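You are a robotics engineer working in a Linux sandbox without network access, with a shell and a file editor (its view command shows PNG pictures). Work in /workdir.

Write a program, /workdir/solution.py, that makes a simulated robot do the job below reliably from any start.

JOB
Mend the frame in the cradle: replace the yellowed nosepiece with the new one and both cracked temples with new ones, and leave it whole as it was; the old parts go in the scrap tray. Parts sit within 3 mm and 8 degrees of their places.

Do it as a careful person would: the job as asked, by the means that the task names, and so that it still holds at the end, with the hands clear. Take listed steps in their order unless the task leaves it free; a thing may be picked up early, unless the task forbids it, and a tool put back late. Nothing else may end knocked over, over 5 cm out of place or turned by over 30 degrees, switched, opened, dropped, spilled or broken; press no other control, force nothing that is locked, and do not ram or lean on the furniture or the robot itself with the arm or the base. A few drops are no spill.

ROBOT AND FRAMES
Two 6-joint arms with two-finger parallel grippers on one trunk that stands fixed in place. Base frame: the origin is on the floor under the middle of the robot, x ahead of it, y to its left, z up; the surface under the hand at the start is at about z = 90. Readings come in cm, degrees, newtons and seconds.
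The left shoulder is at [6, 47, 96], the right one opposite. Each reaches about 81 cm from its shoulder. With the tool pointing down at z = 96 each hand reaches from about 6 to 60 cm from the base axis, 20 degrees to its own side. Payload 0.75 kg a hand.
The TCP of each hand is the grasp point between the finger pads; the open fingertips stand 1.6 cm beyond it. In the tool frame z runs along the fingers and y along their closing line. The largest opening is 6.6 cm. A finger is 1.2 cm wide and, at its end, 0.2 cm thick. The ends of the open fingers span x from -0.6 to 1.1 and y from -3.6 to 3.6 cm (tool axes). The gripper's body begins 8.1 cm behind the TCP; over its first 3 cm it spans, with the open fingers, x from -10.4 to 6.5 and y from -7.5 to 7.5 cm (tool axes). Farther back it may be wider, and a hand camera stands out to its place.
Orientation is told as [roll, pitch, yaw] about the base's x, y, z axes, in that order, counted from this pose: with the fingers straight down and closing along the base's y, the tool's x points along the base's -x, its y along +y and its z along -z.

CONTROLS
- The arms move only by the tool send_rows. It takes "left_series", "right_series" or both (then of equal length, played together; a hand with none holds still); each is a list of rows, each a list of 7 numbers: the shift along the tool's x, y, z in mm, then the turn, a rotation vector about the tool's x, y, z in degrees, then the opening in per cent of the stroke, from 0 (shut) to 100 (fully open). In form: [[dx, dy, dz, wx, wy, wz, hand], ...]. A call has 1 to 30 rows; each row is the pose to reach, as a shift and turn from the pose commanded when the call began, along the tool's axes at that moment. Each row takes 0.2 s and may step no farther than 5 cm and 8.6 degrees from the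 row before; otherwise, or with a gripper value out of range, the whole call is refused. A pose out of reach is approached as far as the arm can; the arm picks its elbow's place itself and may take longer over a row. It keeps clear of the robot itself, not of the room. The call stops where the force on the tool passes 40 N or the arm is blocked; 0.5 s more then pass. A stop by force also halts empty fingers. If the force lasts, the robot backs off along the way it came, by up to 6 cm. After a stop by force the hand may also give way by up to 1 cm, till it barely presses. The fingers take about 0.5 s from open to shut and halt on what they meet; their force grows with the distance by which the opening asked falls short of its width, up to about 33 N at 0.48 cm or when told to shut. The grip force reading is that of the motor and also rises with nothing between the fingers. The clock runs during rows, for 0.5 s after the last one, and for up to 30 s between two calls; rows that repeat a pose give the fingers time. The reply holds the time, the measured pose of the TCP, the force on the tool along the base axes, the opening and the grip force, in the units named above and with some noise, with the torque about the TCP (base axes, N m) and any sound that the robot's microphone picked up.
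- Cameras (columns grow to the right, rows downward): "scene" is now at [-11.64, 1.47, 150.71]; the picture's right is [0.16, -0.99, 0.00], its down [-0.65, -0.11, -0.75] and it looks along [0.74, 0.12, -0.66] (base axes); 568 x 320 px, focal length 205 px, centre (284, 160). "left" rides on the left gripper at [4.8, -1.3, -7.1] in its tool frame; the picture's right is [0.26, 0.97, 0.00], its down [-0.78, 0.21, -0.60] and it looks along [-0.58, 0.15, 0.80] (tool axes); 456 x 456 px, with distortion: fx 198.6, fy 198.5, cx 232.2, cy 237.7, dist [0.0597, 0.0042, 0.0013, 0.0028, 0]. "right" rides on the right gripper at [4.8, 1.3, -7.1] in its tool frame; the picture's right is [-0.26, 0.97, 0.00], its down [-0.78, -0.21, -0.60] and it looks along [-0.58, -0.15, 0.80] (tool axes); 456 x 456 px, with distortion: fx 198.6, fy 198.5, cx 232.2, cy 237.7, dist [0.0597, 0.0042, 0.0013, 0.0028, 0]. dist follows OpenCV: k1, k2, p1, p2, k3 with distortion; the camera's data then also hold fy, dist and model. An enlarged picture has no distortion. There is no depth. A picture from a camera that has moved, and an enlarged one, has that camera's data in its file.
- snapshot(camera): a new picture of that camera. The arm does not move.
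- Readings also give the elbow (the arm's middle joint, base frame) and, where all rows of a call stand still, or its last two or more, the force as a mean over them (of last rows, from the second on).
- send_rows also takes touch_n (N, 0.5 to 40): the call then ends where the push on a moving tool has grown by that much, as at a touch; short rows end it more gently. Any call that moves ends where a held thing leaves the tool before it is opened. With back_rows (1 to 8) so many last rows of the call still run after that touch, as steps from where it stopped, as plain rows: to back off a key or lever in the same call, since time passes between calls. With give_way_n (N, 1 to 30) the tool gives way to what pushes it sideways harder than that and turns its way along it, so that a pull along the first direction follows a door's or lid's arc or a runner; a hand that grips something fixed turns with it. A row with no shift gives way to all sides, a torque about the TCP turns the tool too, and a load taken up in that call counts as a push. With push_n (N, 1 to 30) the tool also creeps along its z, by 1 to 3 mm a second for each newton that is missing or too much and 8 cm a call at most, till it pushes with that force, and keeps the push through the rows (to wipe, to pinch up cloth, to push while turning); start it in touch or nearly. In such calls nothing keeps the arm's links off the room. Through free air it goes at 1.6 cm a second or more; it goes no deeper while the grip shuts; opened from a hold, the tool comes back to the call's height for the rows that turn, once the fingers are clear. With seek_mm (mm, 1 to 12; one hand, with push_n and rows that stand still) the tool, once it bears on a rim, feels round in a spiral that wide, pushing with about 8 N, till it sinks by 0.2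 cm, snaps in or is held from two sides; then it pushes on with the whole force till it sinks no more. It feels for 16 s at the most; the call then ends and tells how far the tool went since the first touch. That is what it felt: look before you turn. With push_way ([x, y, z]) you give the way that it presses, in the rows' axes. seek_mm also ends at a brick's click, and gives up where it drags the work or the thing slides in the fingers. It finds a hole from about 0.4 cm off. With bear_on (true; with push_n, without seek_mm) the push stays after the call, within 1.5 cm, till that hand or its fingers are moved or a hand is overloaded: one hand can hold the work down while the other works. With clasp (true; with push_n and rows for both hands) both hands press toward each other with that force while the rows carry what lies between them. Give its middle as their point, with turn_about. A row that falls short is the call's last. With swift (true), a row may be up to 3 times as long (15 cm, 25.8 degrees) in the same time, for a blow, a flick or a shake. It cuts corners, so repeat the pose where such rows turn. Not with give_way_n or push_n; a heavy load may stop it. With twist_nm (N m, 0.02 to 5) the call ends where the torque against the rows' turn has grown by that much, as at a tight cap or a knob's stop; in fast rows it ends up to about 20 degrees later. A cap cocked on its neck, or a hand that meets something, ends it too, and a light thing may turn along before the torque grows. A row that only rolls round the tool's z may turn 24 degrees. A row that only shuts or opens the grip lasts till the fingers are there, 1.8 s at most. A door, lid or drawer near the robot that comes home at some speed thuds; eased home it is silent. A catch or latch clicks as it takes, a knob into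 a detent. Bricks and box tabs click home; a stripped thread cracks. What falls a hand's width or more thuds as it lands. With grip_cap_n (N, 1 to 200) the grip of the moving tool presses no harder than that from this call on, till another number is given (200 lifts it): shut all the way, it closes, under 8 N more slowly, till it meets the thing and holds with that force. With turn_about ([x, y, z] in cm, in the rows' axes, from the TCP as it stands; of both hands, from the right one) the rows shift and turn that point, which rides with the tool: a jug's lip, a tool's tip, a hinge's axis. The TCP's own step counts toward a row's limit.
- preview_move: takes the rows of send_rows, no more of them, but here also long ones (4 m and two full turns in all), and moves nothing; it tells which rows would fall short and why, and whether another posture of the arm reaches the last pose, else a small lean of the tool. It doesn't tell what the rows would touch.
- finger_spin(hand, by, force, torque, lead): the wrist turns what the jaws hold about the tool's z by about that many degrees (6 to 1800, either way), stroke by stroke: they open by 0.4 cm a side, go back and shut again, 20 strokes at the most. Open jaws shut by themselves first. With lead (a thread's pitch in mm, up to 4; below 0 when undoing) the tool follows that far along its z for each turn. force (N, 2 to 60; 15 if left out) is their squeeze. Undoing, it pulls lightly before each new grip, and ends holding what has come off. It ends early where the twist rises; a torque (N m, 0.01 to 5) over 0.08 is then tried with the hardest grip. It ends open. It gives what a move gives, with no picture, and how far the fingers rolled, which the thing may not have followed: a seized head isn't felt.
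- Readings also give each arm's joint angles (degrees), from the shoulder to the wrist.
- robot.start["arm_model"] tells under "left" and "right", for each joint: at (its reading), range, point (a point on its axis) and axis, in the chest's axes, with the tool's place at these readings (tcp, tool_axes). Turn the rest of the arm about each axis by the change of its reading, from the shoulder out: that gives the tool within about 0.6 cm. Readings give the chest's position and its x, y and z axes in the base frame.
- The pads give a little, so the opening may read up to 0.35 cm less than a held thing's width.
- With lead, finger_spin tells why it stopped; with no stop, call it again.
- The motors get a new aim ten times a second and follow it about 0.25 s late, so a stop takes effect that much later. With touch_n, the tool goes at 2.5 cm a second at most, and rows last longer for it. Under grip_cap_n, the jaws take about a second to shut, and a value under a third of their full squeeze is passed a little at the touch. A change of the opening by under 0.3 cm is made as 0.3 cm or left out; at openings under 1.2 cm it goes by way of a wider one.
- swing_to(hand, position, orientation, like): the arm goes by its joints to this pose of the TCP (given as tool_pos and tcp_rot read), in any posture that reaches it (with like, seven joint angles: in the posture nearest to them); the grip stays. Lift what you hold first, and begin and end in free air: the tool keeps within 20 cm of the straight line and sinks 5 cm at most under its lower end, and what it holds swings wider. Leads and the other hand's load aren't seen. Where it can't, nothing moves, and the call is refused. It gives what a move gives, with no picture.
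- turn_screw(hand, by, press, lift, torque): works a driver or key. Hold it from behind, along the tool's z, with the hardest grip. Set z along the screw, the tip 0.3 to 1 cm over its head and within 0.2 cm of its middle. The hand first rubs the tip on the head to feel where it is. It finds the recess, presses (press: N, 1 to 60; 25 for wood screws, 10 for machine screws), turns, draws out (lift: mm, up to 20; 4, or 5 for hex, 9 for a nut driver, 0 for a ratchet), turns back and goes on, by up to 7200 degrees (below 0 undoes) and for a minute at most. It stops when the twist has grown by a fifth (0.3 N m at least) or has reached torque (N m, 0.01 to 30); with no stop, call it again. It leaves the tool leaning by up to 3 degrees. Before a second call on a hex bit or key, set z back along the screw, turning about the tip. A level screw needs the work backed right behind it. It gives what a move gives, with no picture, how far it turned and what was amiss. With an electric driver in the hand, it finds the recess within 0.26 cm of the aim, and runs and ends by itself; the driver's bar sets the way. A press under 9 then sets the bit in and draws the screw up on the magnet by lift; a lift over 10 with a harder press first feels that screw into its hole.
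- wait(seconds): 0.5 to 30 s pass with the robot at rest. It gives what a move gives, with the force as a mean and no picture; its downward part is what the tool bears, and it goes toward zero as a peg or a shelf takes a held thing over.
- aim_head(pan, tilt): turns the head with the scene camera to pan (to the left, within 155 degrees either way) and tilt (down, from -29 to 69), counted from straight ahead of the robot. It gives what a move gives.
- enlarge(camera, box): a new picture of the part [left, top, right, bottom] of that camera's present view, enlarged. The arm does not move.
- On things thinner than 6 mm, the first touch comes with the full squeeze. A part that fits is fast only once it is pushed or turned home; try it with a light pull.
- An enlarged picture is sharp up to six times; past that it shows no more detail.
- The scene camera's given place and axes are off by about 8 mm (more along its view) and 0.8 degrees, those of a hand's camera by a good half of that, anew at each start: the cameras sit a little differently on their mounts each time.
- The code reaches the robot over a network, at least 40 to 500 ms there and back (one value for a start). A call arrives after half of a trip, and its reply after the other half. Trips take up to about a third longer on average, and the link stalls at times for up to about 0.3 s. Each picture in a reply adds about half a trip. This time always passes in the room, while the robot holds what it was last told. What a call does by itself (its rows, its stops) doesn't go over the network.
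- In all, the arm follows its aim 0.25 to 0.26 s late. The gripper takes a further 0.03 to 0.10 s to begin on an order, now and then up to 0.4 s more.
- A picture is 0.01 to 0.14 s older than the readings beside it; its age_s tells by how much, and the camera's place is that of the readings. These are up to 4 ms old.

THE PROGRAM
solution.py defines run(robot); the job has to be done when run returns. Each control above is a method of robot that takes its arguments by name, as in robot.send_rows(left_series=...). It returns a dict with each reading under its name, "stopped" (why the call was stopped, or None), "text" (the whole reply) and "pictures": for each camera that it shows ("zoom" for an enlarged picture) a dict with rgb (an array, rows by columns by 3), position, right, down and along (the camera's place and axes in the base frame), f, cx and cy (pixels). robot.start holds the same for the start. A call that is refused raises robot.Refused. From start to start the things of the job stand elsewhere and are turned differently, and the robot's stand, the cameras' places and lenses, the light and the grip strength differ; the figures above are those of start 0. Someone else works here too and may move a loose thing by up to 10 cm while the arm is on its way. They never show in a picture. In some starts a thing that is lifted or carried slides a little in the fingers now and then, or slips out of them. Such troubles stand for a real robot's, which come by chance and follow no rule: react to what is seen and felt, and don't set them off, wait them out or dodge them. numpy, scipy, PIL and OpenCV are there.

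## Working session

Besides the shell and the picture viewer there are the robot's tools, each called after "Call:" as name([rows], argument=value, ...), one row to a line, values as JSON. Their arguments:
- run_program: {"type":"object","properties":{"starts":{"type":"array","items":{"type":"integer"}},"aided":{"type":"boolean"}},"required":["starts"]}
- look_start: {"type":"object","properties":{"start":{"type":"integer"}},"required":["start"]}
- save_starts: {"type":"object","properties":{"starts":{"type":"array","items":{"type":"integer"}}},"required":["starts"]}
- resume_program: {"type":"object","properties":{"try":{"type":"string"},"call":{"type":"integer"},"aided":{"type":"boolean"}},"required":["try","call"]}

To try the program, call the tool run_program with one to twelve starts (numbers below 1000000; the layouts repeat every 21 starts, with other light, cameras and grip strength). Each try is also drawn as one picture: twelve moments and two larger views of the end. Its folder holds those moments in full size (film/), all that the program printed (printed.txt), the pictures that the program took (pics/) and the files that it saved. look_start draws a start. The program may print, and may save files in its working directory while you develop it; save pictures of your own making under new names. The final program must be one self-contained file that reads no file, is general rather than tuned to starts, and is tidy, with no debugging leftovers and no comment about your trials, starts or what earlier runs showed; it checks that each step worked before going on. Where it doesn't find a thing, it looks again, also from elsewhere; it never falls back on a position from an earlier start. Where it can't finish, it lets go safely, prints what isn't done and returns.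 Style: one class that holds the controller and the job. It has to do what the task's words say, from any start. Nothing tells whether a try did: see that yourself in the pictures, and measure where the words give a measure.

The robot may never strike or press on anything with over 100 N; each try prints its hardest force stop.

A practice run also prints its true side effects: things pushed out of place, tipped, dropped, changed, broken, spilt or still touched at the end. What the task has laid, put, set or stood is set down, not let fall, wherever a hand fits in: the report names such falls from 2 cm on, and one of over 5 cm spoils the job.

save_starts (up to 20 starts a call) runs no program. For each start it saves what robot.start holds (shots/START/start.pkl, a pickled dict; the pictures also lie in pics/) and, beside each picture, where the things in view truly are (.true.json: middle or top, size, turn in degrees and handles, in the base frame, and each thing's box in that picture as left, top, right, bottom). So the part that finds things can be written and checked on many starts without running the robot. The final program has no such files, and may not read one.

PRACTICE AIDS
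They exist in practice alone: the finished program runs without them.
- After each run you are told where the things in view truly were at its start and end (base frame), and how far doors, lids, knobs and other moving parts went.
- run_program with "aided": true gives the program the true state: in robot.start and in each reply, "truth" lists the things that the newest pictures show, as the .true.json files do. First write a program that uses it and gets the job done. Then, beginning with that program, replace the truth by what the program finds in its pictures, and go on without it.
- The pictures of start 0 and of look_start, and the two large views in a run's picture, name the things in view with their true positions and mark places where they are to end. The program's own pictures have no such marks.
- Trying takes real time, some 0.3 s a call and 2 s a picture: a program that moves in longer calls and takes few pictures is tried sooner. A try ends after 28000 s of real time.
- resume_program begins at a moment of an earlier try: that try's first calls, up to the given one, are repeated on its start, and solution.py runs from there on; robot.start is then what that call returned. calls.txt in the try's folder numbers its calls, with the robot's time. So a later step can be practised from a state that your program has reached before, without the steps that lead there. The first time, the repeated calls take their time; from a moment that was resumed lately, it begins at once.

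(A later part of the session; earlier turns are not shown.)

```bash
cd /workdir; cat src/e_see.py src/f_plan.py
```

```text
    # ---- seeing

    def enlarge(self, camera, uv, border):
        size = np.array(self.lenses[camera]["rgb"].shape[1::-1])
        low, high = np.clip(uv.min(0), 0, size), np.clip(uv.max(0), 0, size)
        half = size / 2 * np.clip(((high - low + 2 * border) / size).max(), 1 / 6, 1)
        middle = np.clip((low + high) / 2, half, size - half)
        box = [int(v) for v in np.r_[middle - half, middle + half]]
        return self.call("enlarge", camera=camera, box=box)["pictures"]["zoom"]

    def look(self, arm, points, border=14):
        """An enlarged picture that takes in the points, from a hand or (with None) from the head."""
        if arm is None:
            view = view_of(self.enlarge("scene", pixels(view_of(self.lenses["scene"]), points), border / 2))
            view.hide, view.from_head = self.bulk(self.left) + self.bulk(self.right), True
            return view
        lens, T = self.lenses[arm.name], self.hand(arm)
        local = put(inv(T @ arm.mount @ arm.camera), points)
        uv = local[:, :2] / np.maximum(local[:, 2:], 0.5)
        uv = uv * (1 + lens["dist"][0] * np.minimum((uv * uv).sum(1, keepdims=True), 3))
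        picture = self.enlarge(arm.name, uv * lens["f"] + (lens["cx"], lens["cy"]), border)
        view = view_of(picture, T @ arm.mount @ inv(self.reading(arm)))
        view.hide = self.screens(arm) + self.bulk(arm.other)[:9]
        return view

    def screens(self, arm):
        """The boxes of the fingers, which stand in their camera's way."""
        return self.bulk(arm)[:2] + self.bulk(arm)[7:9]

    def cargo(self, arm):
        return placed(self.held(arm), arm.load.bulk) if arm.load else []

    def in_sight(self, arm, poses, points, screens, opening=None):
        """For each pose of a hand, which of the points its camera sees past the screens."""
        camera, own = arm.mount @ arm.camera, self.body(arm, opening)
        local = put(inv(poses @ camera), points)
        return ((np.abs(local[..., :2]) < 0.98 * local[..., 2:]).all(-1)
                & ~blocked(camera[:3, 3], put(inv(poses), points), solid(own[:3] + own[7:9]))
                & ~blocked((poses @ camera)[:, None, :3, 3], points, solid(screens)))

    def watching(self, arm, point, R, far):
        """The hand's pose that shows a point from that far, clear of the fingers."""
        ahead = arm.camera[:3, 3] + np.multiply.outer(far, [-0.2, 0.08 * arm.side, 0.976])
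        return pose(R, point) @ shift(-ahead)

    def small_things(self, *without):
        """The boxes of the parts, loose, fitted or held."""
        return boxes_of(others(self.parts, without)) + self.cargo(self.left) + self.cargo(self.right)

    def accounted_for(self, *without):
        """The boxes and shapes of all that is known to stand on the bench, but for the tray's floor."""
        things = others([self.frame, self.tray, self.board], without)
        return boxes_of(things) + boxes_of(others(things, [self.tray]), "shape") + self.small_things(*without)

    # ---- measuring the hands

    def calibrate(self, arm):
        """Measure where the camera sits from the open fingers in its picture."""
        T, shape = self.hand(arm), fingertip_shape(self.gap(arm))
        view = self.look(arm, put(T, [FINGERTIP + 3.3 * Y, FINGERTIP - 3.3 * Y]), 45)
        view.hide, view.T = [], inv(T) @ view.T
        trials = near_and_far(view, np.eye(4), FINGERTIP, (0,), np.arange(0.8, 1.21, 0.025))
        rough = slide(shape, trials, view, "black", view.f / 5)[0]
        seen = fit(shape, shift(put(rough, FINGERTIP) - FINGERTIP), [view], "black",
                   (1, 1, 1, 0.3, 0.3, 0.3), prior=np.eye(4), pivot=view.T[:3, 3])
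        if seen.share > 0.5:
            arm.mount = inv(seen.T) @ arm.mount
        return seen.share > 0.5

    def learn(self, arm, true_hand, point, noise):
        """Kalman step for the arm's errors, from its pose as measured against a point of the work."""
        q = self.joints(arm)
        drift = np.minimum(0.03 + 0.01 * np.abs(q - arm.checked_at).max(), 0.35)
        doubt = arm.doubt + np.diag(np.square([0.3 * drift] + [drift] * 5 + [0.05] * 3))
        H = np.c_[levers(arm, q, point), np.eye(6, 3)]
        noise = noise + np.diag(np.square([0.015, 0.015, 0.015, 0.15, 0.3, 0.15]))
        gain = doubt @ H.T @ np.linalg.inv(H @ doubt @ H.T + noise)
        change = np.zeros(9)
        for _ in range(3):
            move = true_hand @ inv(self.hand(arm))
            step = gain @ (np.r_[put(move, point) - point, angle(move)] + H @ change) - change
            arm.error, arm.shoulder, change = arm.error + step[:6], arm.shoulder + step[6:], change + step
        arm.doubt, arm.checked_at = doubt - gain @ H @ doubt, q

    def frame_in_sight(self, arm, poses, screens):
        points = put(self.frame.at, self.frame.marks)
        return self.in_sight(arm, poses, points, self.room(self.bench, self.frame) + screens)

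    def locate(self, arm, rough=True):
        """Measure the hand against the frame; returns the corrected view, or None."""
        frame, move = self.frame, np.eye(4)
        seen = self.frame_in_sight(arm, self.hand(arm)[None], self.bulk(arm.other))[0]
        marks = frame.marks[seen] if seen.sum() > 5 else frame.marks
        view = self.look(arm, put(frame.at, marks), 30 if rough else 14)
        eye, middle, own = view.T, put(frame.at, marks.mean(0)), self.screens(arm) + self.cargo(arm)
        ridges = [ridge for ridge, out in CRADLE_RIDGES if (put(inv(frame.at), eye[:3, 3]) - ridge[0]) @ out > 0]
        world = self.bulk(arm.other)[:-1] + boxes_of(self.parts) + placed(frame.at, ridges)
        for spread in (None, (2, 2, 2, 6, 6, 6), (1, 1, 1, 3, 3, 3)) if rough else [(0.4, 0.4, 0.4, 1, 1, 1)]:
            view.T, view.hide = move @ eye, placed(move, own) + world
            seen = (fit(frame.shape, frame.at, [view], "blue", spread, pivot=marks.mean(0)) if spread else
                    Bag(T=slide(frame.shape, near_and_far(view, frame.at, middle), view, "blue", view.f / 5)[0]))
            move = frame.at @ inv(seen.T) @ move
        if seen.share < 0.55 or seen.count < 80:
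            return None
        self.learn(arm, move @ self.hand(arm), middle, seen.doubt)
        view.T, view.hide = move @ eye, self.screens(arm) + self.bulk(arm.other)[:9]
        return view

    def take_bearings(self, arm, near):
        """Measure the hand against the frame in a posture like the one it is about to work in."""
        back, up, aside, pitch = grid((3, 6, 9, 13), (0, 2.5, 6), (0, -4, 4), (0, -15, 15))
        R = near[:3, :3] @ about(Y, pitch)
        poses = pose(R, near[:3, 3] - back[:, None] * R[..., 2] + np.outer(up, Z) + aside[:, None] * R[..., 1])
        gaps = self.free_space(arm, poses, self.body(arm), self.room() + self.bulk(arm.other))
        shown = self.frame_in_sight(arm, poses, self.bulk(arm.other)).mean(1)
        merit = (np.minimum(shown, 0.7) + 0.1 * np.minimum(gaps, 3)
                 - 0.008 * length(poses[:, :3, 3] - near[:3, 3]) - 0.004 * np.abs(pitch))
        for T in spread_out(poses, np.where(gaps > 1.2, merit, -np.inf), 4):
            self.travel(arm, T)
            if self.locate(arm):
                return
        raise RuntimeError(f"the {arm.name} hand's camera doesn't find the frame")

    def first_bearings(self, arm):
        """Measure the hand against the frame from so high up that its unknown error does no harm."""
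        yaw, tilt, far = grid(range(-90, 91, 15), range(0, 61, 10), (28, 33))
        poses = self.watching(arm, put(self.frame.at, LENS_TOP * Z), pointing(yaw, tilt), far)
        gaps = self.free_space(arm, poses, self.body(arm), self.room() + self.bulk(arm.other))
        shown = self.frame_in_sight(arm, poses, self.bulk(arm.other)).mean(1)
        merit = shown + 0.2 * np.minimum(gaps, 6) - 0.01 * far - 0.02 * np.maximum(15 - reserve(arm, poses), 0)
        for T in spread_out(poses, np.where(gaps > 3.5, merit, -np.inf), 4):
            self.travel(arm, T)
            if self.locate(arm):
                return
        raise RuntimeError(f"the {arm.name} hand's camera doesn't find the frame")

    # ---- finding things

    def note(self, thing, seen):
        """Take over the pose of a thing, and of the parts that it carries, if it was seen well."""
        if seen.share < thing.sure or seen.count < 15:
            return False
        thing.at, thing.rest = seen.T, getattr(seen, "rest", thing.rest)
        for part in self.parts:
            if part.place == "seat" and thing is self.frame:
                part.at = self.seat(part)
            if part.place == "board" and thing is self.board:
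                part.at = thing.at @ HOLDERS[part.seat]
        return True

    def close_up(self, arm, thing, points):
        view = self.look(arm, points)
        view.hide += self.small_things(thing)
        return view

    def recognise(self, arm, thing, reach=0):
        """Look whether a thing is where it was, or within reach of there."""
        points = put(thing.at, thing.marks)
        view = self.close_up(arm, thing, np.concatenate([points + reach * way for way in (X, -X, Y, -Y)]))
        return self.note(thing, match(view, thing, points.mean(0), reach) if reach
                         else refit(view, thing, thing.rest, thing.at, 0.5))

    def scan(self, arm, thing, points):
        """Look for a thing wherever its colour shows between the points."""
        view = self.look(arm, points, 0)
        view.hide += self.accounted_for(thing)
        radius = length(thing.marks - thing.marks.mean(0)).max()
        best = Bag(share=0, count=0)
        for middle in islice(blobs(view, thing.colour, radius, points), 8):
            if arm is None and any(length(middle - place) < 2 for place in thing.not_at):
                continue
            view = self.close_up(arm, thing, middle + (radius + 1) * np.array([X, -X, Y, -Y]))
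            best = max(best, match(view, thing, middle, 1 + radius / 2), key=worth)
            if best.share > thing.sure + 0.15:
                break
        return self.note(thing, best)

    def work_place(self):
        """The corners of the part of the bench where things are looked for."""
        x, y, z = grid((-1, 1), (-1, 1), (BENCH,))
        if self.frame.at is None:
            return np.c_[42 + 18 * x, 45 * y, z]
        return np.c_[16 * x - 2, 31 * y, 0 * z] + self.frame.at[:3, 3]

    def overviews(self, arm, points, far):
        """Poses from which a hand's camera looks steeply down on the points, the best first."""
        yaw, tilt, spin, far = grid(range(-150, 181, 30), range(0, 51, 10), (0, 180), (far, 1.3 * far, 1.7 * far))
        poses = self.watching(arm, points.mean(0), pointing(yaw, tilt, spin), far)
        gaps = self.free_space(arm, poses, self.body(arm), self.room() + self.bulk(arm.other))
        poses, gaps = poses[gaps > 1.5], gaps[gaps > 1.5]
        sight = (poses @ arm.camera)[:, :3, 3] - points.mean(0)
        screens = [box for box in self.room(self.bench) if distance(points[None], solid([box]))[0] > 0.2]
        shown = self.in_sight(arm, poses, points, screens).mean(1)
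        return spread_out(poses, 2 * shown + 2 * sight[:, 2] / length(sight) - 0.02 * length(sight)
                          + 0.1 * np.minimum(gaps, 4) - 0.002 * np.abs(joints_for(arm, poses) - self.joints(arm)).max(1), 3)

    def search(self, thing):
        """Look for a thing all over the work place: from the head, then from the hands."""
        self.park(*self.arms)
        thing.at = None
        if self.scan(None, thing, self.work_place()):
            return
        for y, x in product((0, -12, 12, -24, 24), (7, -7)):
            points = self.frame.at[:3, 3] + np.c_[grid((x - 8, x + 8), (y - 8, y + 8), (0,)).T]
            arm = self.nearest_arm(points.mean(0))
            self.park(arm.other)
            for T in self.overviews(arm, points, 24)[:1]:
                self.travel(arm, T)
                if self.scan(arm, thing, points):
                    return
        raise RuntimeError(f"the {thing.name} isn't found")

    def inspect(self, arm, thing):
        """Measure a thing from close by with the hand that is to take from it."""
        self.park(arm.other)
        points = put(thing.at, thing.marks)
        for T in self.overviews(arm, points, 13 + length(points - points.mean(0)).max()):
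            self.travel(arm, T)
            if self.recognise(arm, thing, 1.5):
                return True
            if self.scan(arm, thing, points.mean(0) + 12 * np.array([X, -X, Y, -Y])):
                return False
        thing.not_at.append(points.mean(0))
        self.search(thing)
        return False

    def survey(self):
        """Get to know the cameras, the arms and the bench."""
        known = [self.calibrate(arm) for arm in self.arms]
        self.park(*self.arms)
        for tilt in 50, 40, 58:
            self.call("aim_head", pan=0, tilt=tilt)
            self.lenses["scene"] = self.call("snapshot", camera="scene")["pictures"]["scene"]
            if self.scan(None, self.frame, self.work_place()):
                break
        else:
            raise RuntimeError("the frame isn't found")
        for thing in self.board, self.tray, self.new[0]:
            self.scan(None, thing, self.work_place())
        self.map_clutter()
        for arm, calibrated in zip(self.arms, known):
            if not calibrated and not self.calibrate(arm):
                raise RuntimeError(f"the {arm.name} hand's camera doesn't find its fingers")
            self.first_bearings(arm)
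            self.park(arm)

    def map_clutter(self):
        """Box in whatever else lies behind the cradle, and keep out of the back of the bench."""
        x, y, _ = self.frame.at[:3, 3]
        view = self.look(None, np.c_[grid((x + 5, x + 24), (y - 40, y + 40), (BENCH,)).T], 0)
        view.hide += self.accounted_for() + boxes_of([self.tray], "shape")
        self.clutter.bulk = [span(x + 24, 100, -90, 90, 0, 30)]
        for colour in "red", "blue", "black":
            for patch in patches(view, colour):
                low, high = patch.min(0), patch.max(0)
                shadow = colour == "black" and min(cv2.minAreaRect(patch[:, :2].astype("f4"))[1]) < 3
                if x + 6 < low[0] < x + 22 and low[1] < y + 45 and high[1] > y - 35 and not shadow:
                    self.clutter.bulk.append(span(low[0] - 0.3, high[0], low[1], high[1], 0, 5))

    # ---- choosing poses

    def clear_at(self, arm, poses, opening, near, moves=(2.5 * Z,)):
        """The clearance at poses where the fingertips are meant to come close to the things in near."""
        hand, tips = hand_shape(arm, opening), fingertip_shape(opening)
        gaps = self.free_space(arm, poses, hand + tips, self.room(self.bench, *near), moves)
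        good = (gaps > 0) & (put(poses, np.concatenate(tips))[..., 2].min(1) > BENCH + 0.1)
        gaps[good] = np.minimum(gaps[good], 0.7 + self.free_space(arm, poses[good], hand, boxes_of([self.bench, *near])))
        return np.where(good, gaps, -np.inf)

    def merits(self, arm, part, at, which, near):
        """How good each of the chosen grips is with the part at that pose; -inf where it can't be had."""
        poses, merit = at @ part.grips[which], np.full(len(part.grips), -np.inf)
        near = [Bag(at=at, bulk=part.bulk), *near]
        stood, part.at = part.at, None
        gaps = self.clear_at(arm, poses, part.opening, near)
        good = gaps > 0.3
        gaps[good] = np.minimum(gaps[good], self.clear_at(arm, poses[good] @ STAND_OFF, part.opening, near, ()) - 0.3)
        part.at = stood
        merit[which] = np.where(gaps > 0.3, np.minimum(gaps, 2) - 0.04 * np.maximum(15 - reserve(arm, poses), 0), -np.inf)
        return merit

    def sweep(self, arm, T, part):
        """The boxes that a hand fills while it goes to a part and lifts it."""
        return [box for U in (T, shift(3 * Z) @ T, shift(6 * Z) @ T, T @ STAND_OFF) for box in self.bulk(arm, U, part.opening)]

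    def holds(self, arm, part, ways, sweep=None):
        """Ways to press the frame down while a part is pulled, rated, the best first.

        A way is a point on a lens, or in the middle for the nosepiece, and the hand's three angles.
        On the nosepiece the fingers lie flat and reach over its bar, or they would wedge in its wings;
        on a lens they stand on a corner, since it clings to their edge.
        """
        x, y, yaw, tilt, spin = ways
        nose = [other for other in others(self.parts, [part]) if other.seat == "nose" and other.place == "seat"]
        on_nose = np.abs(y) < 2
        points = np.c_[np.clip(x, -0.4, 0.8), np.clip(y, -4.4, 4.4), 0 * x + LENS_TOP]
        points[on_nose] = put(SEATS["nose"], NOSE_TOP * Z)
        edges = np.array([(-1.9, 0), (1.9, 0), (0, -6.7), (0, 6.7)])        # that the frame would tip over
        lever = ((length(edges) ** 2 - edges @ SEATS[part.seat][:2, 3])
                 / (length(edges) ** 2 - points[:, :2] @ edges.T)).max(1)
        points += on_nose[:, None] * (about(Z, yaw) @ (0.55, 0, -0.1))
        poses = self.frame.at @ tips_on(points, pointing(yaw, tilt, spin))
        gaps = np.full(len(poses), -np.inf)
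        for some, near in (~on_nose & (np.abs(poses[:, 2, 0]) > 0.5), []), (on_nose & (tilt > 50) & bool(nose), nose):
            some = some & (lever < 2.5) & (tilt < 71)
            gaps[some] = self.clear_at(arm, poses[some], 0, [self.frame, *near])
        if sweep:
            some = gaps > 0
            gaps[some] = np.minimum(gaps[some], 0.7 * self.free_space(arm, poses[some], self.body(arm, 0), sweep))
        merit = (np.minimum(gaps, 2) + 2 * np.minimum(gaps - 1.1, 0) - lever - 0.008 * tilt - 0.3 * on_nose
                 - 0.05 * np.maximum(12 - reserve(arm, poses), 0))
        return [Bag(way=ways[:, i], hold=poses[i], lever=lever[i], gap=gaps[i], merit=merit[i])
                for i in best_of(merit, len(merit))]

    def drop_pose(self, arm, part, in_hand, floor=None):
        """The hand's pose that lays the part lowest on a floor, or in the scrap tray, and its height there."""
        floor = self.tray.at @ shift(TRAY_FLOOR * Z) if floor is None else floor
        poses = floor @ part.scrapped @ inv(in_hand)
        body = hand_shape(arm, part.opening) + fingertip_shape(part.opening) + placed(in_hand, part.bulk)
        poses = shift(np.outer(floor[2, 3] + 0.4 - put(poses, np.concatenate(body))[..., 2].min(1), Z)) @ poses
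        for lift in 0, 0.7, 1.5:
            T = shift(lift * Z) @ poses
            gaps = self.free_space(arm, T, body, self.room(self.bench, part), (6 * Z,))
            height = put(T @ in_hand, [part.middle])[:, 0, 2] - floor[2, 3]
            cost = np.where(gaps > 1, height - 0.5 * np.minimum(gaps, 2.5), np.inf)
            if cost.min() < np.inf:
                return T[cost.argmin()], height[cost.argmin()]
        return None, np.inf

    def nearest_arm(self, point):
        return min(self.arms, key=lambda arm: length(arm.shoulder - point))

    def plan_pull(self, part):
        """The grip by which the hand near the tray pulls the part, and where the other one holds the frame."""
        arm, random = self.nearest_arm(self.tray.at[:3, 3]), np.random.default_rng(0)
        merit = self.merits(arm, part, part.at, slice(None), [self.frame]) - part.grip_cost

        def paired(grip, ways):
            holds = self.holds(arm.other, part, np.transpose(ways), self.sweep(arm, part.at @ part.grips[grip], part))
            return [Bag(arm=arm, grip=grip, ways=np.array([hold.way for hold in holds[:15]]),
                        score=merit[grip] + best.merit, **vars(best)) for best in holds[:1]]

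        ways = []
        for y in -4, -3.3, -2.4, 0, 2.4, 3.3, 4:
            holds = self.holds(arm.other, part, grid((0.4,), (y,), range(-90, 106, 15), range(67, 11, -9 if y else -4), range(0, 360, 30)))
            ways += [hold.way for hold in holds[:600:1 + min(len(holds), 600) // 120]]
        plans = [plan for grip in best_of(merit, 30 if ways else 0) for plan in paired(grip, ways)]
        best = Bag(score=-np.inf)
        for plan in sorted(plans, key=lambda plan: -plan.score)[:8]:
            for spread in 1, 0.7, 0.5, 0.3:
                scatter = spread * random.normal(size=(10, *plan.ways.shape)) * (0.3, 0.3, 7, 4, 12)
                plan, = paired(plan.grip, np.vstack([plan.ways, *(plan.ways + scatter)]))
            if plan.gap > 0.55 and plan.score > best.score:
                height = self.drop_pose(arm, part, inv(part.grips[plan.grip]))[1]
                plan.score -= 0.5 * max(height - 1.5, 0) if height < 4 else np.inf
                best = max(best, plan, key=lambda plan: plan.score)
        if best.score == -np.inf:
            raise RuntimeError(f"there is no way to pull the {part.name}")
        return best

    def prospects(self, arm, part):
        """How good each grip is for taking the part to where it belongs."""
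        if any(part is old for old in self.old):
            return np.full(len(part.grips), 2.0 if arm is self.nearest_arm(self.tray.at[:3, 3]) else -np.inf)
        merit = self.merits(arm, part, self.seat(part), part.fit_cost < np.inf, [self.frame]) - part.fit_cost
        good = merit > -np.inf
        poses, points = self.seat(part) @ part.grips[good], put(self.frame.at, self.frame.marks)
        shown = np.min([self.in_sight(arm, shift(up * Z) @ poses, points, boxes_of([self.clutter, *self.parts]), 1).mean(1)
                        for up in (0, 3)], 0)
        merit[good] -= np.where(shown > 0.2, 2 * np.maximum(0.6 - shown, 0), np.inf)
        return merit

    def free_spots(self, part, rest):
        """Poses in which a part can lie on the bench, well clear of everything."""
        x, y, yaw = grid((-8, 8), range(-12, 13, 4), range(0, 360, 30))
        spots = np.array([lying(part, rest, a, put(self.frame.at, (b, c, 0))) for a, b, c in zip(yaw, x, y)])
        return spots[clearance(solid(part.bulk), spots, solid(self.room(self.bench, part))) > 2]

    def plan_fetch(self, part):
        """Which hand takes the part with which grip, and where it first lays it for a better grip, if it must."""
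        picks = [self.merits(arm, part, part.at, slice(None), []) - part.grip_cost for arm in self.arms]
        ends = [self.prospects(arm, part) for arm in self.arms]
        plans = [Bag(arm=arm, grip=i, spot=None, score=pick[i] + end[i])
                 for arm, pick, end in zip(self.arms, picks, ends) for i in best_of(pick + end, 1)]
        for rest, good_enough in zip(part.rests, (2, -np.inf)):
            if part.place != "bench" or any(plan.score > good_enough for plan in plans):
                break
            for spot in self.free_spots(part, rest):
                onward = max((self.merits(arm, part, spot, best_of(end, 20), []) - part.grip_cost + end).max()
                             for arm, end in zip(self.arms, ends))
                for arm, pick in zip(self.arms, picks):
                    if onward - 1.5 > max([plan.score for plan in plans], default=-np.inf):
                        both = np.minimum(pick, self.merits(arm, part, spot, best_of(pick, 40), []) - part.grip_cost)
                        plans += [Bag(arm=arm, grip=i, spot=spot, score=onward + both[i] - 3.3) for i in best_of(both, 1)]
        return max(plans, key=lambda plan: plan.score, default=Bag(score=-np.inf))

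    def ease(self, first, second):
        """How well two spare parts can be fitted in this order."""
        score = self.plan_fetch(first).score
        stood, first.at = first.at, self.seat(first)
        score = min(score, self.plan_fetch(second).score)
        first.at = stood
        return score

    def plan_press(self, part):
        """The hand, and its pose, that sets the shut fingertips across the top of a part in its socket."""
        pitch, bank, yaw = grid(range(-50, 51, 10), range(-40, 41, 10), (-20, 0, 20, 160, 180, 200))
        poses = part.at @ tips_on((part.top + 0.15) * Z, about(Y, pitch) @ about(X, bank) @ pointing(yaw, 0))
        plans = []
        for arm in self.arms:
            gaps = self.clear_at(arm, poses, 0, [self.frame, part])
            merit = (np.minimum(gaps, 2) - 0.02 * np.abs(pitch) - 0.01 * np.abs(bank) - 0.01 * np.abs((yaw + 90) % 180 - 90)
                     - 0.05 * np.maximum(15 - reserve(arm, shift(2.5 * Z) @ poses), 0)
                     - 0.02 * length(poses[:, :3, 3] - self.hand(arm)[:3, 3]) - 0.002 * np.abs(joints_for(arm, poses) - self.joints(arm)).max(1))
            plans += [(merit[i], arm, poses[i]) for i in best_of(np.where(gaps > 0.5, merit, -np.inf), 1)]
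        if not plans:
            raise RuntimeError(f"there is no way to press the {part.name} home")
        return max(plans, key=lambda plan: plan[0])[1:]

    def lookouts(self, arm, T):
        """Poses from which the other hand sees the part go in, across this hand's line of sight."""
        part, other = arm.load, arm.other
        at = T @ part.in_hand
        yaw, tilt, spin, far = grid(range(-140, 141, 15), range(10, 61, 10), (0, -35, 35, 180), (14, 18, 23, 29))
        aim = 0.6 * put(at, part.middle / 3) + 0.4 * put(self.frame.at, LENS_TOP * Z)
        poses = self.watching(other, aim, pointing(yaw, tilt, spin), far)
        gaps = self.free_space(other, poses, self.body(other), self.room() + self.sweep(arm, T, part))
        poses, gaps = poses[gaps > 1.5], gaps[gaps > 1.5]
        screens = self.bulk(arm, T)[:9]
        frame_seen = self.frame_in_sight(other, poses, screens).mean(1)
        part_seen = self.in_sight(other, poses, put(at, part.near_peg), self.room(self.bench, self.frame) + screens)
        mine, theirs = at[:3, 3] - (T @ arm.camera)[:3, 3], at[:3, 3] - (poses @ other.camera)[:, :3, 3]
        across = length(np.cross(mine / length(mine), theirs / length(theirs)[:, None]))
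        return spread_out(poses, np.minimum(frame_seen, 0.7) + part_seen.mean(1) + 0.5 * part_seen[:, 0] + 1.5 * across
                          + 0.1 * np.minimum(gaps, 3.5) - 0.03 * length(theirs), 3)
```

```bash
cd /workdir; cat src/g_job.py; cat dev/hooks.py
```

```text
    # ---- taking parts

    def close_on(self, arm, part, grip):
        """Go in along the fingers from the stand-off and grip."""
        T = part.at @ part.grips[grip]
        part.grip_cost[grip] += 0.3         # another try shall prefer another grip
        self.settle(arm, T @ shift(-2 * Z), 0.25)
        self.settle(arm, T, 0.2, 3)
        self.trim(arm, FINGERTIP, put(T, FINGERTIP), 0.13)
        self.fingers(arm, 0)
        if self.gap(arm) < EMPTY:
            raise RuntimeError(f"the {arm.name} hand missed the {part.name}")

    def let_go(self, arm, place, away):
        part = self.unload(arm, place)
        self.fingers(arm, part.opening)
        self.line(arm, away)

    def touch_down(self, arm, T):
        """Set the shut fingers on something from above."""
        self.travel(arm, shift(2.3 * Z) @ T)
        self.settle(arm, shift(1.7 * Z) @ T, 0.3)
        self.settle(arm, shift(0.9 * Z) @ T, 0.2, 3)
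        self.descend(arm, T, 0.6)
        return self.hand(arm)

    def lift_off(self, arm, T):
        """Lift the fingertips off the frame; tells whether it stayed behind, and so moved in the hand's picture."""
        def blue():
            return mask(view_of(self.call("snapshot", camera=arm.name)["pictures"][arm.name]), "blue")

        before = blue()
        self.line(arm, shift(2 * Z) @ T, free=False)
        after = blue()
        self.iou = np.minimum(before, after).sum() / (np.maximum(before, after).sum() + 1)  #DEV
        return np.minimum(before, after).sum() <= 0.55 * np.maximum(before, after).sum()

    def pull(self, part):
        """Pull an old part out of its socket while the other hand holds the frame down."""
        self.park(*self.arms)
        plan = self.plan_pull(part)
        arm, holder, grip = plan.arm, plan.arm.other, part.at @ part.grips[plan.grip]
        self.fingers(arm, part.opening)
        self.take_bearings(arm, grip)
        self.park(arm)
        self.fingers(holder, 0)
        self.take_bearings(holder, plan.hold)
        hold = self.touch_down(holder, plan.hold)
        self.bear(holder, hold, FINGERTIP, -10 * Z, 4)
        self.travel(arm, grip @ STAND_OFF)
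        self.locate(arm, rough=False)
        self.close_on(arm, part, plan.grip)
        T, self.sounds = self.hand(arm), ""
        peg = put(inv(T), part.at[:3, 3])
        for force in range(4, 33, 2):
            self.bear(holder, hold, FINGERTIP, -min(plan.lever * force + 5, 30) * Z)
            self.bear(arm, T, peg, force * Z)
            if "pop" in self.sounds or put(self.hand(arm), peg)[2] - part.at[2, 3] > 1:
                break
        if "pop" not in self.sounds:
            self.settle(arm, T, 0.2)
            raise RuntimeError(f"the {part.name} didn't come out")
        part.at = self.hand(arm) @ inv(T) @ part.at
        self.load(arm, part)
        self.line(arm, shift(3 * Z) @ T, free=False)
        self.bear(holder, hold, FINGERTIP, 0 * Z, 4)
        if not self.lift_off(holder, hold):
            self.touch_down(holder, hold)
            self.fingers(holder, 1.3)
            self.lift_off(holder, hold)

    def pick(self, part):
        """Pick a part off the bench or the board; returns the plan that it was taken by."""
        carrier = self.board if part.place == "board" else part
        self.park(*self.arms)
        if carrier.at is None or not self.recognise(None, carrier, 1.5):
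            self.search(carrier)
        measured_by = None
        for _ in range(5):
            plan = self.plan_fetch(part)
            if plan.score == -np.inf:
                raise RuntimeError(f"there is no way to take the {part.name}")
            arm = plan.arm
            self.fingers(arm, part.opening)
            if arm is not measured_by:
                measured_by = arm if self.inspect(arm, carrier) else None
                continue
            self.travel(arm, part.at @ part.grips[plan.grip] @ STAND_OFF)
            if self.recognise(arm, part):
                self.close_on(arm, part, plan.grip)
                self.load(arm, part)
                self.line(arm, shift(3 * Z) @ self.hand(arm), 0.6, free=False)
                return plan
            part.grip_cost[plan.grip] += 0.3
            measured_by = None
        raise RuntimeError(f"the {part.name} isn't where it was seen")

    def set_down(self, arm, T, place, height=3):
        """Lower the hand to a pose, or until it touches, and let go."""
        self.settle(arm, shift(0.6 * height * Z) @ T, 0.3)
        self.descend(arm, T, 0.2)
        self.let_go(arm, place, shift(height * Z) @ T)

    def lay_aside(self, arm, spot):
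        T = spot @ inv(arm.load.in_hand)
        self.travel(arm, shift(3 * Z) @ T)
        self.set_down(arm, T, "bench")

    def fetch(self, part):
        """Get a part into a hand that can take it to where it belongs; returns that hand."""
        for _ in range(3):
            if part.place != "hand":
                plan = self.pick(part)
                if plan.spot is not None:
                    self.lay_aside(plan.arm, plan.spot)
            if part.place == "hand":
                return next(arm for arm in self.arms if arm.load is part)
        raise RuntimeError(f"the {part.name} can't be gripped as it is needed")

    def discard(self, arm):
        """Lay the held part in the scrap tray, which is looked for again once the hand is over it."""
        part = arm.load
        self.park(arm.other)
        for _ in range(3):
            T, tray = self.drop_pose(arm, part, part.in_hand)[0], self.tray.at
            if T is None:
                break
            self.travel(arm, shift(6 * Z) @ T)
            if not (self.recognise(None, self.tray) or self.recognise(arm, self.tray)):
                self.search(self.tray)
            elif length(put(self.tray.at, self.tray.marks) - put(tray, self.tray.marks)).max() < 0.8:
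                self.set_down(arm, T, "tray", 6)
                part.at = None
                return
        raise RuntimeError(f"the {part.name} can't be laid in the scrap tray")

    # ---- fitting parts

    def sight_load(self, arm):
        """Measure the held part, which may have slid in the fingers, against the frame with both cameras."""
        part, views = arm.load, []
        for eye in self.arms:
            whole = self.locate(eye, rough=False) or self.locate(eye)
            if whole is None:
                return False
            views.append(self.look(eye, put(self.held(arm), part.near_peg), 14))
            views[-1].T, views[-1].hide = whole.T, whole.hide + boxes_of(self.parts)

        seen = fit_held(part, self.hand(arm), views, self.seat(part))
        self.views, self.seen = views, seen  #DEV
        if seen.share - seen.wrong < 0.42:
            return False
        part.in_hand = inv(self.hand(arm)) @ seen.T
        return True

    def offset(self, arm):
        """Where the tip of the held part's peg is from the mouth of its socket."""
        return put(inv(self.seat(arm.load)) @ self.held(arm), -arm.load.peg * Z)

    def over_seat(self, arm, height):
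        """The hand's pose that holds the peg's tip that high over the socket's mouth."""
        part = arm.load
        return self.seat(part) @ shift((height + part.peg) * Z) @ inv(part.in_hand)

    def sight_peg(self, arm):
        """See where the held part's peg has got to; returns its tip in the hand's axes."""
        if not any(self.sight_load(arm) for _ in range(2)):
            raise RuntimeError(f"the {arm.load.name} isn't seen well in the hand")
        return put(arm.load.in_hand, -arm.load.peg * Z)

    def enter(self, arm, aside):
        """Line the peg up with the wrist and lower it with the shoulder alone; tells whether it went in."""
        goal = put(self.seat(arm.load), (*aside, -0.42))
        self.line(arm, self.over_seat(arm, 0.55))
        tip = self.sight_peg(arm)
        for _ in range(3):
            self.trim(arm, tip, goal, 0.06, SHOULDER_JOINT)
            q, dip = self.joints(arm), self.reach_with(arm, SHOULDER_JOINT, tip, goal)[0]
            self.command(arm, q + arm.lead + np.linspace(0, 1, 5)[1:, None] * (dip + np.sign(dip) * arm.slack))
            tip = self.sight_peg(arm)
            if length(self.offset(arm)[:2]) > 0.35:
                break
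            if self.offset(arm)[2] < -0.1:
                return True
        self.line(arm, shift(0.7 * Z) @ self.hand(arm), free=False)
        return False

    def insert(self, arm):
        """Guide the held part's peg into its socket and press it home."""
        part = arm.load
        self.park(arm.other)
        self.fingers(arm.other, STROKE)
        self.take_bearings(arm, self.over_seat(arm, 0))
        self.travel(arm, self.over_seat(arm, 2.5))
        for T in self.lookouts(arm, self.over_seat(arm, 0)):
            self.travel(arm.other, T)
            if self.sight_load(arm):
                break
        self.line(arm, self.over_seat(arm, 1.6))
        self.sight_peg(arm)
        if not any(self.enter(arm, aside) for aside in ((0, 0), (0, 0.07), (0, -0.07), (0.07, 0), (-0.07, 0))):
            raise RuntimeError(f"the peg of the {part.name} doesn't find its socket")
        home = self.push_home(arm, self.over_seat(arm, -part.peg), part.in_hand[:3, 3], 6 if part.top else 30)
        if not home and not part.top:
            raise RuntimeError(f"the {part.name} didn't snap home")
        self.let_go(arm, "seat" if home else "socket", self.hand(arm) @ STAND_OFF)
        part.at = self.seat(part)

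    def push_home(self, arm, T, point, most):
        """Press down ever harder until the peg snaps in; tells whether it did."""
        self.sounds = ""
        for force in range(3, most + 1, 3):
            stopped = not self.bear(arm, T, point, -force * Z)
            if stopped or "snap" in self.sounds or put(self.hand(arm), point)[2] < put(T, point)[2] - 0.8:
                break
        self.bear(arm, self.hand(arm), point, -3 * Z, 3)
        return "snap" in self.sounds

    def press(self, part):
        """Press a part that sits loose in its socket home with the shut fingertips."""
        arm, T = self.plan_press(part)
        self.park(arm.other)
        self.take_bearings(arm, T)
        self.fingers(arm, 0)
        T = self.touch_down(arm, T)
        home = self.push_home(arm, T, put(inv(T), put(part.at, part.top * Z)), 30)
        self.line(arm, shift(2.5 * Z) @ T, free=False)
        if not home:
            self.fingers(arm, STROKE)
            self.take_bearings(arm, T)
            part.place = "socket" if self.recognise(arm, part) else "bench"
            raise RuntimeError(f"the {part.name} didn't snap home")
        part.place = "seat"

    # ---- the job

    def take_off(self, part):
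        if part.place == "seat":
            self.pull(part)
        self.discard(self.fetch(part))

    def put_on(self, part):
        if part.place != "socket":
            self.insert(self.fetch(part))
        if part.place == "socket":
            self.press(part)

    def empty_hands(self):
        """Lay what is still held on a free patch of the bench."""
        for arm in self.arms:
            if arm.load:
                self.park(arm.other)
                floors = self.frame.at @ pose(about(Z, 90), np.c_[grid((-8, 8), (0, -6, 6), (0,)).T])
                T = min((self.drop_pose(arm, arm.load, arm.load.in_hand, floor) for floor in floors),
                        key=lambda drop: drop[1])[0]
                if T is None:
                    raise RuntimeError(f"there is no place to lay the {arm.load.name}")
                self.travel(arm, shift(6 * Z) @ T)
                self.set_down(arm, T, "bench", 6)

    def recover(self):
        """Stop pressing, let go of what is still fast and back away."""
        for arm in self.arms:
            self.bear(arm, self.hand(arm), FINGERTIP, 0 * Z, 3)
            if not arm.load:
                self.fingers(arm, max(arm.opening, 2.2))
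            self.line(arm, shift(2 * Z) @ self.hand(arm) @ (np.eye(4) if arm.load else STAND_OFF), free=False)

    def attempt(self, step, *arguments):
        """Try a step a few times; tells whether it worked."""
        for _ in range(4):
            try:
                step(*arguments)
                return True
            except (RuntimeError, self.robot.Refused) as trouble:
                print(trouble)
            with suppress(RuntimeError, self.robot.Refused):
                self.recover()
        return False

    def steps(self):
        """The job's steps; a new part is put on only where the old one has come off."""
        for part in self.old:
            yield self.take_off, part
        nose, right, left = self.new
        for part in (nose,):
            yield self.put_on, part
        for part in (left, right) if self.ease(left, right) > self.ease(right, left) + 0.5 else (right, left):
            yield self.put_on, part

    def mend(self):
        if self.attempt(self.survey):
            for step, part in self.steps():
                if not self.attempt(step, part):
                    break
        self.attempt(self.empty_hands)
        self.attempt(self.park, *self.arms)


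# ---- development hooks
import pickle, json, time, base64, zlib, traceback
from PIL import Image
np.set_printoptions(precision=2, suppress=True, linewidth=170)
QUIET = [0]
_call = Mender.call
def call(self, control, **a):
    self.ncall = getattr(self, 'ncall', 0) + 1
    class R:
        def __getattr__(s, n):
            def f(**k):
                rep = getattr(robot, n)(**k)
                if 'zoom' in rep.get('pictures', {}): self.pic = rep['pictures']['zoom']
                for l in rep['text'].split('\n'):
                    if n not in ('enlarge', 'snapshot') and not l.startswith(('time_s', 'left_', 'right_', 'chest', 'head pan')) and 'joints allow' not in l and 'stops so far' not in l: log('   >>', self.ncall, l[:170])
                return rep
            return f
    robot = self.robot; self.robot = R()
    try: return _call(self, control, **a)
    finally: self.robot = robot
Mender.call = call
LOGF = []
def log(*a):
    if not LOGF: LOGF.append(open('log.txt', 'w') if CUR and hasattr(CUR[-1].robot, 'send_rows') else None)
    print(*a, file=LOGF[0], flush=True)
_fit = fit
def fit(*a, **k):
    r = _fit(*a, **k); fit.last = (round(float(r.share), 2), int(r.count)); return r
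fit.last = None
def draw(view, pieces, im=None, col=(255, 0, 0)):
    im = np.clip(view.image, 0, 255).astype('u1') if im is None else im
    for u in outline(view, pieces, getattr(view, 'hide', ()), 3)[1]: im[int(u[1]):int(u[1]) + 2, int(u[0]):int(u[0]) + 2] = col
    return im
def describe(T):
    z = T[:3, 2]; yaw = heading(z); tilt = 180 - lean(T); M = pointing(yaw, tilt).T @ T[:3, :3]
    return '(%.1f %.1f %.1f | %.0f %.0f %.0f)' % (*put(T, FINGERTIP), yaw, tilt, heading(M[:, 0]))
def where(T): return None if T is None else '(%.2f %.2f %.2f | yaw %.0f lean %.0f)' % (*T[:3, 3], heading(T[:3, 0]), lean(T))
STATES = {}; CUR = []
def mark(m, name):
    d = {k: v for k, v in m.__dict__.items() if k not in ('robot', 'now', 'pic', 'lenses', 'views', 'seen')}
    d['lenses'] = {k: {**p, 'rgb': np.zeros(p['rgb'].shape[:2] + (3,), 'u1')} for k, p in m.lenses.items()}
    STATES[name] = (m.ncall, base64.b64encode(zlib.compress(pickle.dumps(slim(d)))).decode())
    json.dump(STATES, open('states.json', 'w')); log('MARK', name, 'call', m.ncall, 't', m.now['time_s'], 'cpu %.0f' % time.process_time())
KEEP = ('at', 'place', 'rest', 'in_hand', 'handled')
def slim(d):
    out = {k: d[k] for k in ('lenses', 'sounds', 'ncall')}
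    out['things'] = [{k: getattr(t, k) for k in KEEP if hasattr(t, k)} for t in (d['frame'], d['tray'], d['board'], *d['parts'])]
    out['clutter'] = d['clutter'].bulk
    out['arms'] = [{**{k: v for k, v in a.__dict__.items() if k not in ('other', 'load')}, 'load': a.load and a.load.name} for a in d['arms']]
    return out
def resume(robot):
    d = pickle.loads(zlib.decompress(base64.b64decode(STATE[1])))
    m = Mender(Bag(start={**robot.start, 'pictures': d['lenses']})); m.robot = robot; m.sounds, m.ncall, m.clutter.bulk = d['sounds'], d['ncall'], d['clutter']
    for t, v in zip((m.frame, m.tray, m.board, *m.parts), d['things']): t.__dict__.update(v)
    for a, v in zip(m.arms, d['arms']): a.__dict__.update(v); a.load = next((p for p in m.parts if p.name == v['load']), None)
    return m
_init = Mender.__init__
def init(self, robot): _init(self, robot); self.ncall = 0; CUR.append(self)
Mender.__init__ = init
def run(robot):
    try: test(robot)
    except Exception:
        print(traceback.format_exc()[-900:])
    m = CUR[-1]; mark(m, 'end'); pickle.dump({k: v for k, v in m.now.items() if k != 'pictures'}, open('now.pkl', 'wb'))
def wrap(name, after=None, before=None):
    if not hasattr(Mender, name): return
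    f = getattr(Mender, name)
    def g(self, *a, **k):
        if before: before(self, *a, **k)
        r = f(self, *a, **k)
        if after: after(self, r, *a, **k)
        return r
    setattr(Mender, name, g)
wrap('note', lambda m, r, t, seen: log('  note', m.ncall, t.name, r, '%.2f %d' % (seen.share, seen.count), where(getattr(seen, 'T', None))))
wrap('calibrate', lambda m, r, a: log('  calibrate', a.name, fit.last, a.mount[:3, 3], angle(a.mount)))
wrap('locate', before=lambda m, a, rough=True: setattr(a, 'was', put(m.hand(a), FINGERTIP)),
     after=lambda m, r, a, rough=True: log('  locate', m.ncall, a.name, r is not None, fit.last, put(m.hand(a), FINGERTIP) - a.was))
wrap('travel', before=lambda m, a, T: log('  travel', m.ncall + 1, a.name, describe(T)))
VERB = [0]
def rel(m, arm):
    T = inv(m.seat(arm.load)) @ m.held(arm)
    return '%s %s' % (m.offset(arm), angle(T).round(1))
def show(m, arm, name):
    P = placed(m.held(arm), arm.load.shape)
    Image.fromarray(np.concatenate([draw(v, placed(m.frame.at, m.frame.shape), draw(v, P, None, (255, 255, 0))) for v in m.views], 1)).save(name + '.jpg', quality=88)
def after_sight(m, r, a, *k):
    log('  sight', m.ncall, r, '%.2f %d w%.2f' % (m.seen.share, m.seen.count, m.seen.wrong) if m.views else None, 'before', a.before, 'now', rel(m, a))
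    if m.views: show(m, a, 'sight%03d' % m.ncall)
wrap('sight_load', after_sight, lambda m, a, *k: (setattr(a, 'before', m.offset(a)), setattr(m, 'views', None)))
wrap('plan_pull', lambda m, p, part: log('PULL', part.name, p.arm.name, describe(part.at @ part.grips[p.grip]), 'hold', describe(p.hold), 'lever %.1f gap %.1f score %.1f' % (p.lever, p.gap, p.score)))
wrap('plan_fetch', lambda m, p, part: p.score > -99 and log('FETCH', part.name, p.arm.name, p.grip, describe(part.at @ part.grips[p.grip]), 'spot', where(p.spot), 'score %.1f' % p.score))
wrap('close_on', lambda m, r, a, part, g: log('  gripped', m.ncall, m.gap(a), put(m.hand(a), FINGERTIP) - put(part.at @ part.grips[g], FINGERTIP)))
wrap('bear', lambda m, r, a, T, p, f, *k: log('    bear', m.ncall, a.name, round(f[2]), put(m.hand(a), p) - put(T, p), m.now[a.name + '_ft_force']))
wrap('let_go', before=lambda m, a, place, away: log('  let go', m.ncall + 1, a.load.name, place, where(m.held(a)), 'low %.2f' % put(m.held(a), np.concatenate(a.load.shape))[:, 2].min()))
for _n in ('survey', 'pull', 'pick', 'discard', 'lay_aside', 'insert', 'press'):
    wrap(_n, lambda m, r, *a, _n=_n: mark(m, '%s%d' % (_n, m.ncall)))
_fit_held = fit_held
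def fit_held(part, hand, views, seat):
    r = _fit_held(part, hand, views, seat)
    if LOGF and LOGF[0]:
        vs = [{**vars(v), 'masks': {}, 'image': cv2.imencode('.jpg', np.clip(v.image, 0, 255).astype('u1'), [1, 97, cv2.IMWRITE_JPEG_SAMPLING_FACTOR, cv2.IMWRITE_JPEG_SAMPLING_FACTOR_444])[1]} for v in views]
        pickle.dump(dict(name=part.name, in_hand=part.in_hand, hand=hand, views=vs, seat=seat, T=r.T), open('held%03d.pkl' % CUR[-1].ncall, 'wb'))
    return r
_print = print
def print(*a, **k):
    _print(*a, **k)
    if 'file' not in k and LOGF and LOGF[0]: _print('!!', *a, file=LOGF[0], flush=True)
wrap('lift_off', lambda m, r, a, T: log('  lift off', m.ncall, r, 'iou %.2f' % m.iou))
wrap('trim', lambda m, r, a, p, g, w, later=0: log('  trim', m.ncall, np.array(m.misses), '->', put(m.hand(a), p) - g))
wrap('enter', lambda m, r, a, aside: log('  enter', m.ncall, r))
wrap('plan_press', lambda m, r, part: log('PRESS', r[0].name, describe(r[1]), 'reserve %.0f' % reserve(r[0], shift(2.5 * Z) @ r[1])))
wrap('touch_down', lambda m, r, a, T: log('  touch', m.ncall, put(r, FINGERTIP) - put(T, FINGERTIP)))
wrap('map_clutter', lambda m, r: log('  clutter', [(*b.min(0)[:2].round().astype(int).tolist(), *b.max(0)[:2].round().astype(int).tolist()) for b in m.clutter.bulk]))
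```

```bash
cd /workdir; cat dev/rep.py | head -40; for r in runs/040_start81* runs/041_start86*; do echo $r; grep -n -B7 -A2 "doesn't get" $r/log.txt | cut -c1-170; done
```

```text
import sys,glob,re
for r in sys.argv[1:]:
  for d in sorted(glob.glob(f'/workdir/runs/{int(r):03d}*')):
    try: L=open(d+'/log.txt').read().split('\n')
    except: print(d,'no log'); continue
    out=[];n=0;f=None;lastf={}
    for i,l in enumerate(L):
        w=l.split()
        if not w: continue
        if w[0]=='PULL': out.append('|pull:%s,lv%s'%(l.split('(')[0].split()[-1][0],re.search(r'lever (\S+)',l)[1]))
        if w[0]=='sight': n+=1
        if w[0]=='gripped': out.append('g'+w[2])
        if 'heard' in l:
            nxt=next((x.split() for x in L[i+1:i+4] if x.split()[:1]==['bear']),None)
            out.append(l.split('heard: ')[1].replace(' ','')+('@%s'%nxt[3] if nxt and nxt[1]==w[1] else '#'+w[1]))
        if 'stopped' in l and 'changed by as much' not in l: out.append('[STOP#%s %s]'%(w[1],l.split('): ')[-1][:48].replace('the force on the tool passed its limit at','')))
        if w[0]=='!!': out.append('[!! '+l[3:70]+']')
        if w[0]=='MARK':
            k=re.sub(r'\d','',w[1])
            if k=='insert': out.append('ins(%d)#%s'%(n,w[3])); n=0
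            if k=='lay_aside': out.append('aside')
            if k=='pick': out.append('|pick#'+w[3])
            if k=='end': out.append('END %s calls cpu %s'%(w[3],w[-1]))
        if w[0]=='note' and 'False' in l: out.append('(no %s#%s)'%(l.split(' False')[0].split()[-1],w[1]))
        if w[0]=='let' and ' tray ' in l: out.append('drop%.1f'%(float(w[-1])-90.4))
    print(d.split('/')[-1],' '.join(out))
runs/040_start81
14-  locate 21 right True (0.59, 177) [0.13 0.97 0.29]
15-  travel 22 right (26.0 -38.0 116.4 | 45 10 -0)
16-MARK survey23 call 23 t 33.4 cpu 3
17-PULL cracked left temple left (41.9 25.0 95.7 | -90 62 0) hold (42.5 19.7 93.7 | 35 66 -9) lever 1.9 gap 1.7 score 0.5
18-  travel 25 right (35.5 19.6 95.6 | 35 66 -9)
19-  locate 27 right True (0.82, 216) [0.13 0.13 0.35]
20-  travel 28 right (42.5 19.7 95.7 | 35 66 -9)
21:!! the right hand doesn't get to its place
22-    bear 31 left 0 [ 0.19 -0.04 -0.15] [-0.6, 1.4, -1.0]
23-    bear 33 right 0 [-0.09  0.05  0.05] [-0.9, -1.8, -1.8]
runs/041_start86
48-PULL cracked right temple left (40.5 11.7 98.2 | -91 62 0) hold (40.1 16.0 91.9 | 28 62 10) lever 1.4 gap 1.1 score 1.1
49-  travel 77 left (36.7 23.2 104.3 | -91 62 0)
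50-  locate 78 left True (0.88, 283) [ 0.12  0.02 -0.05]
51-  travel 79 left (26.0 38.0 116.4 | -45 10 0)
52-  travel 80 right (33.8 17.1 95.3 | 28 62 10)
53-  locate 82 right True (0.8, 202) [0.14 0.05 0.05]
54-  travel 83 right (40.1 16.0 94.2 | 28 62 10)
55:!! the right hand doesn't get to its place
56-    bear 88 left 0 [ 0.05  0.02 -0.02] [-1.0, 1.6, 0.4]
57-    bear 90 right 0 [-0.05  0.02 -0.18] [0.1, 1.4, -1.8]
```

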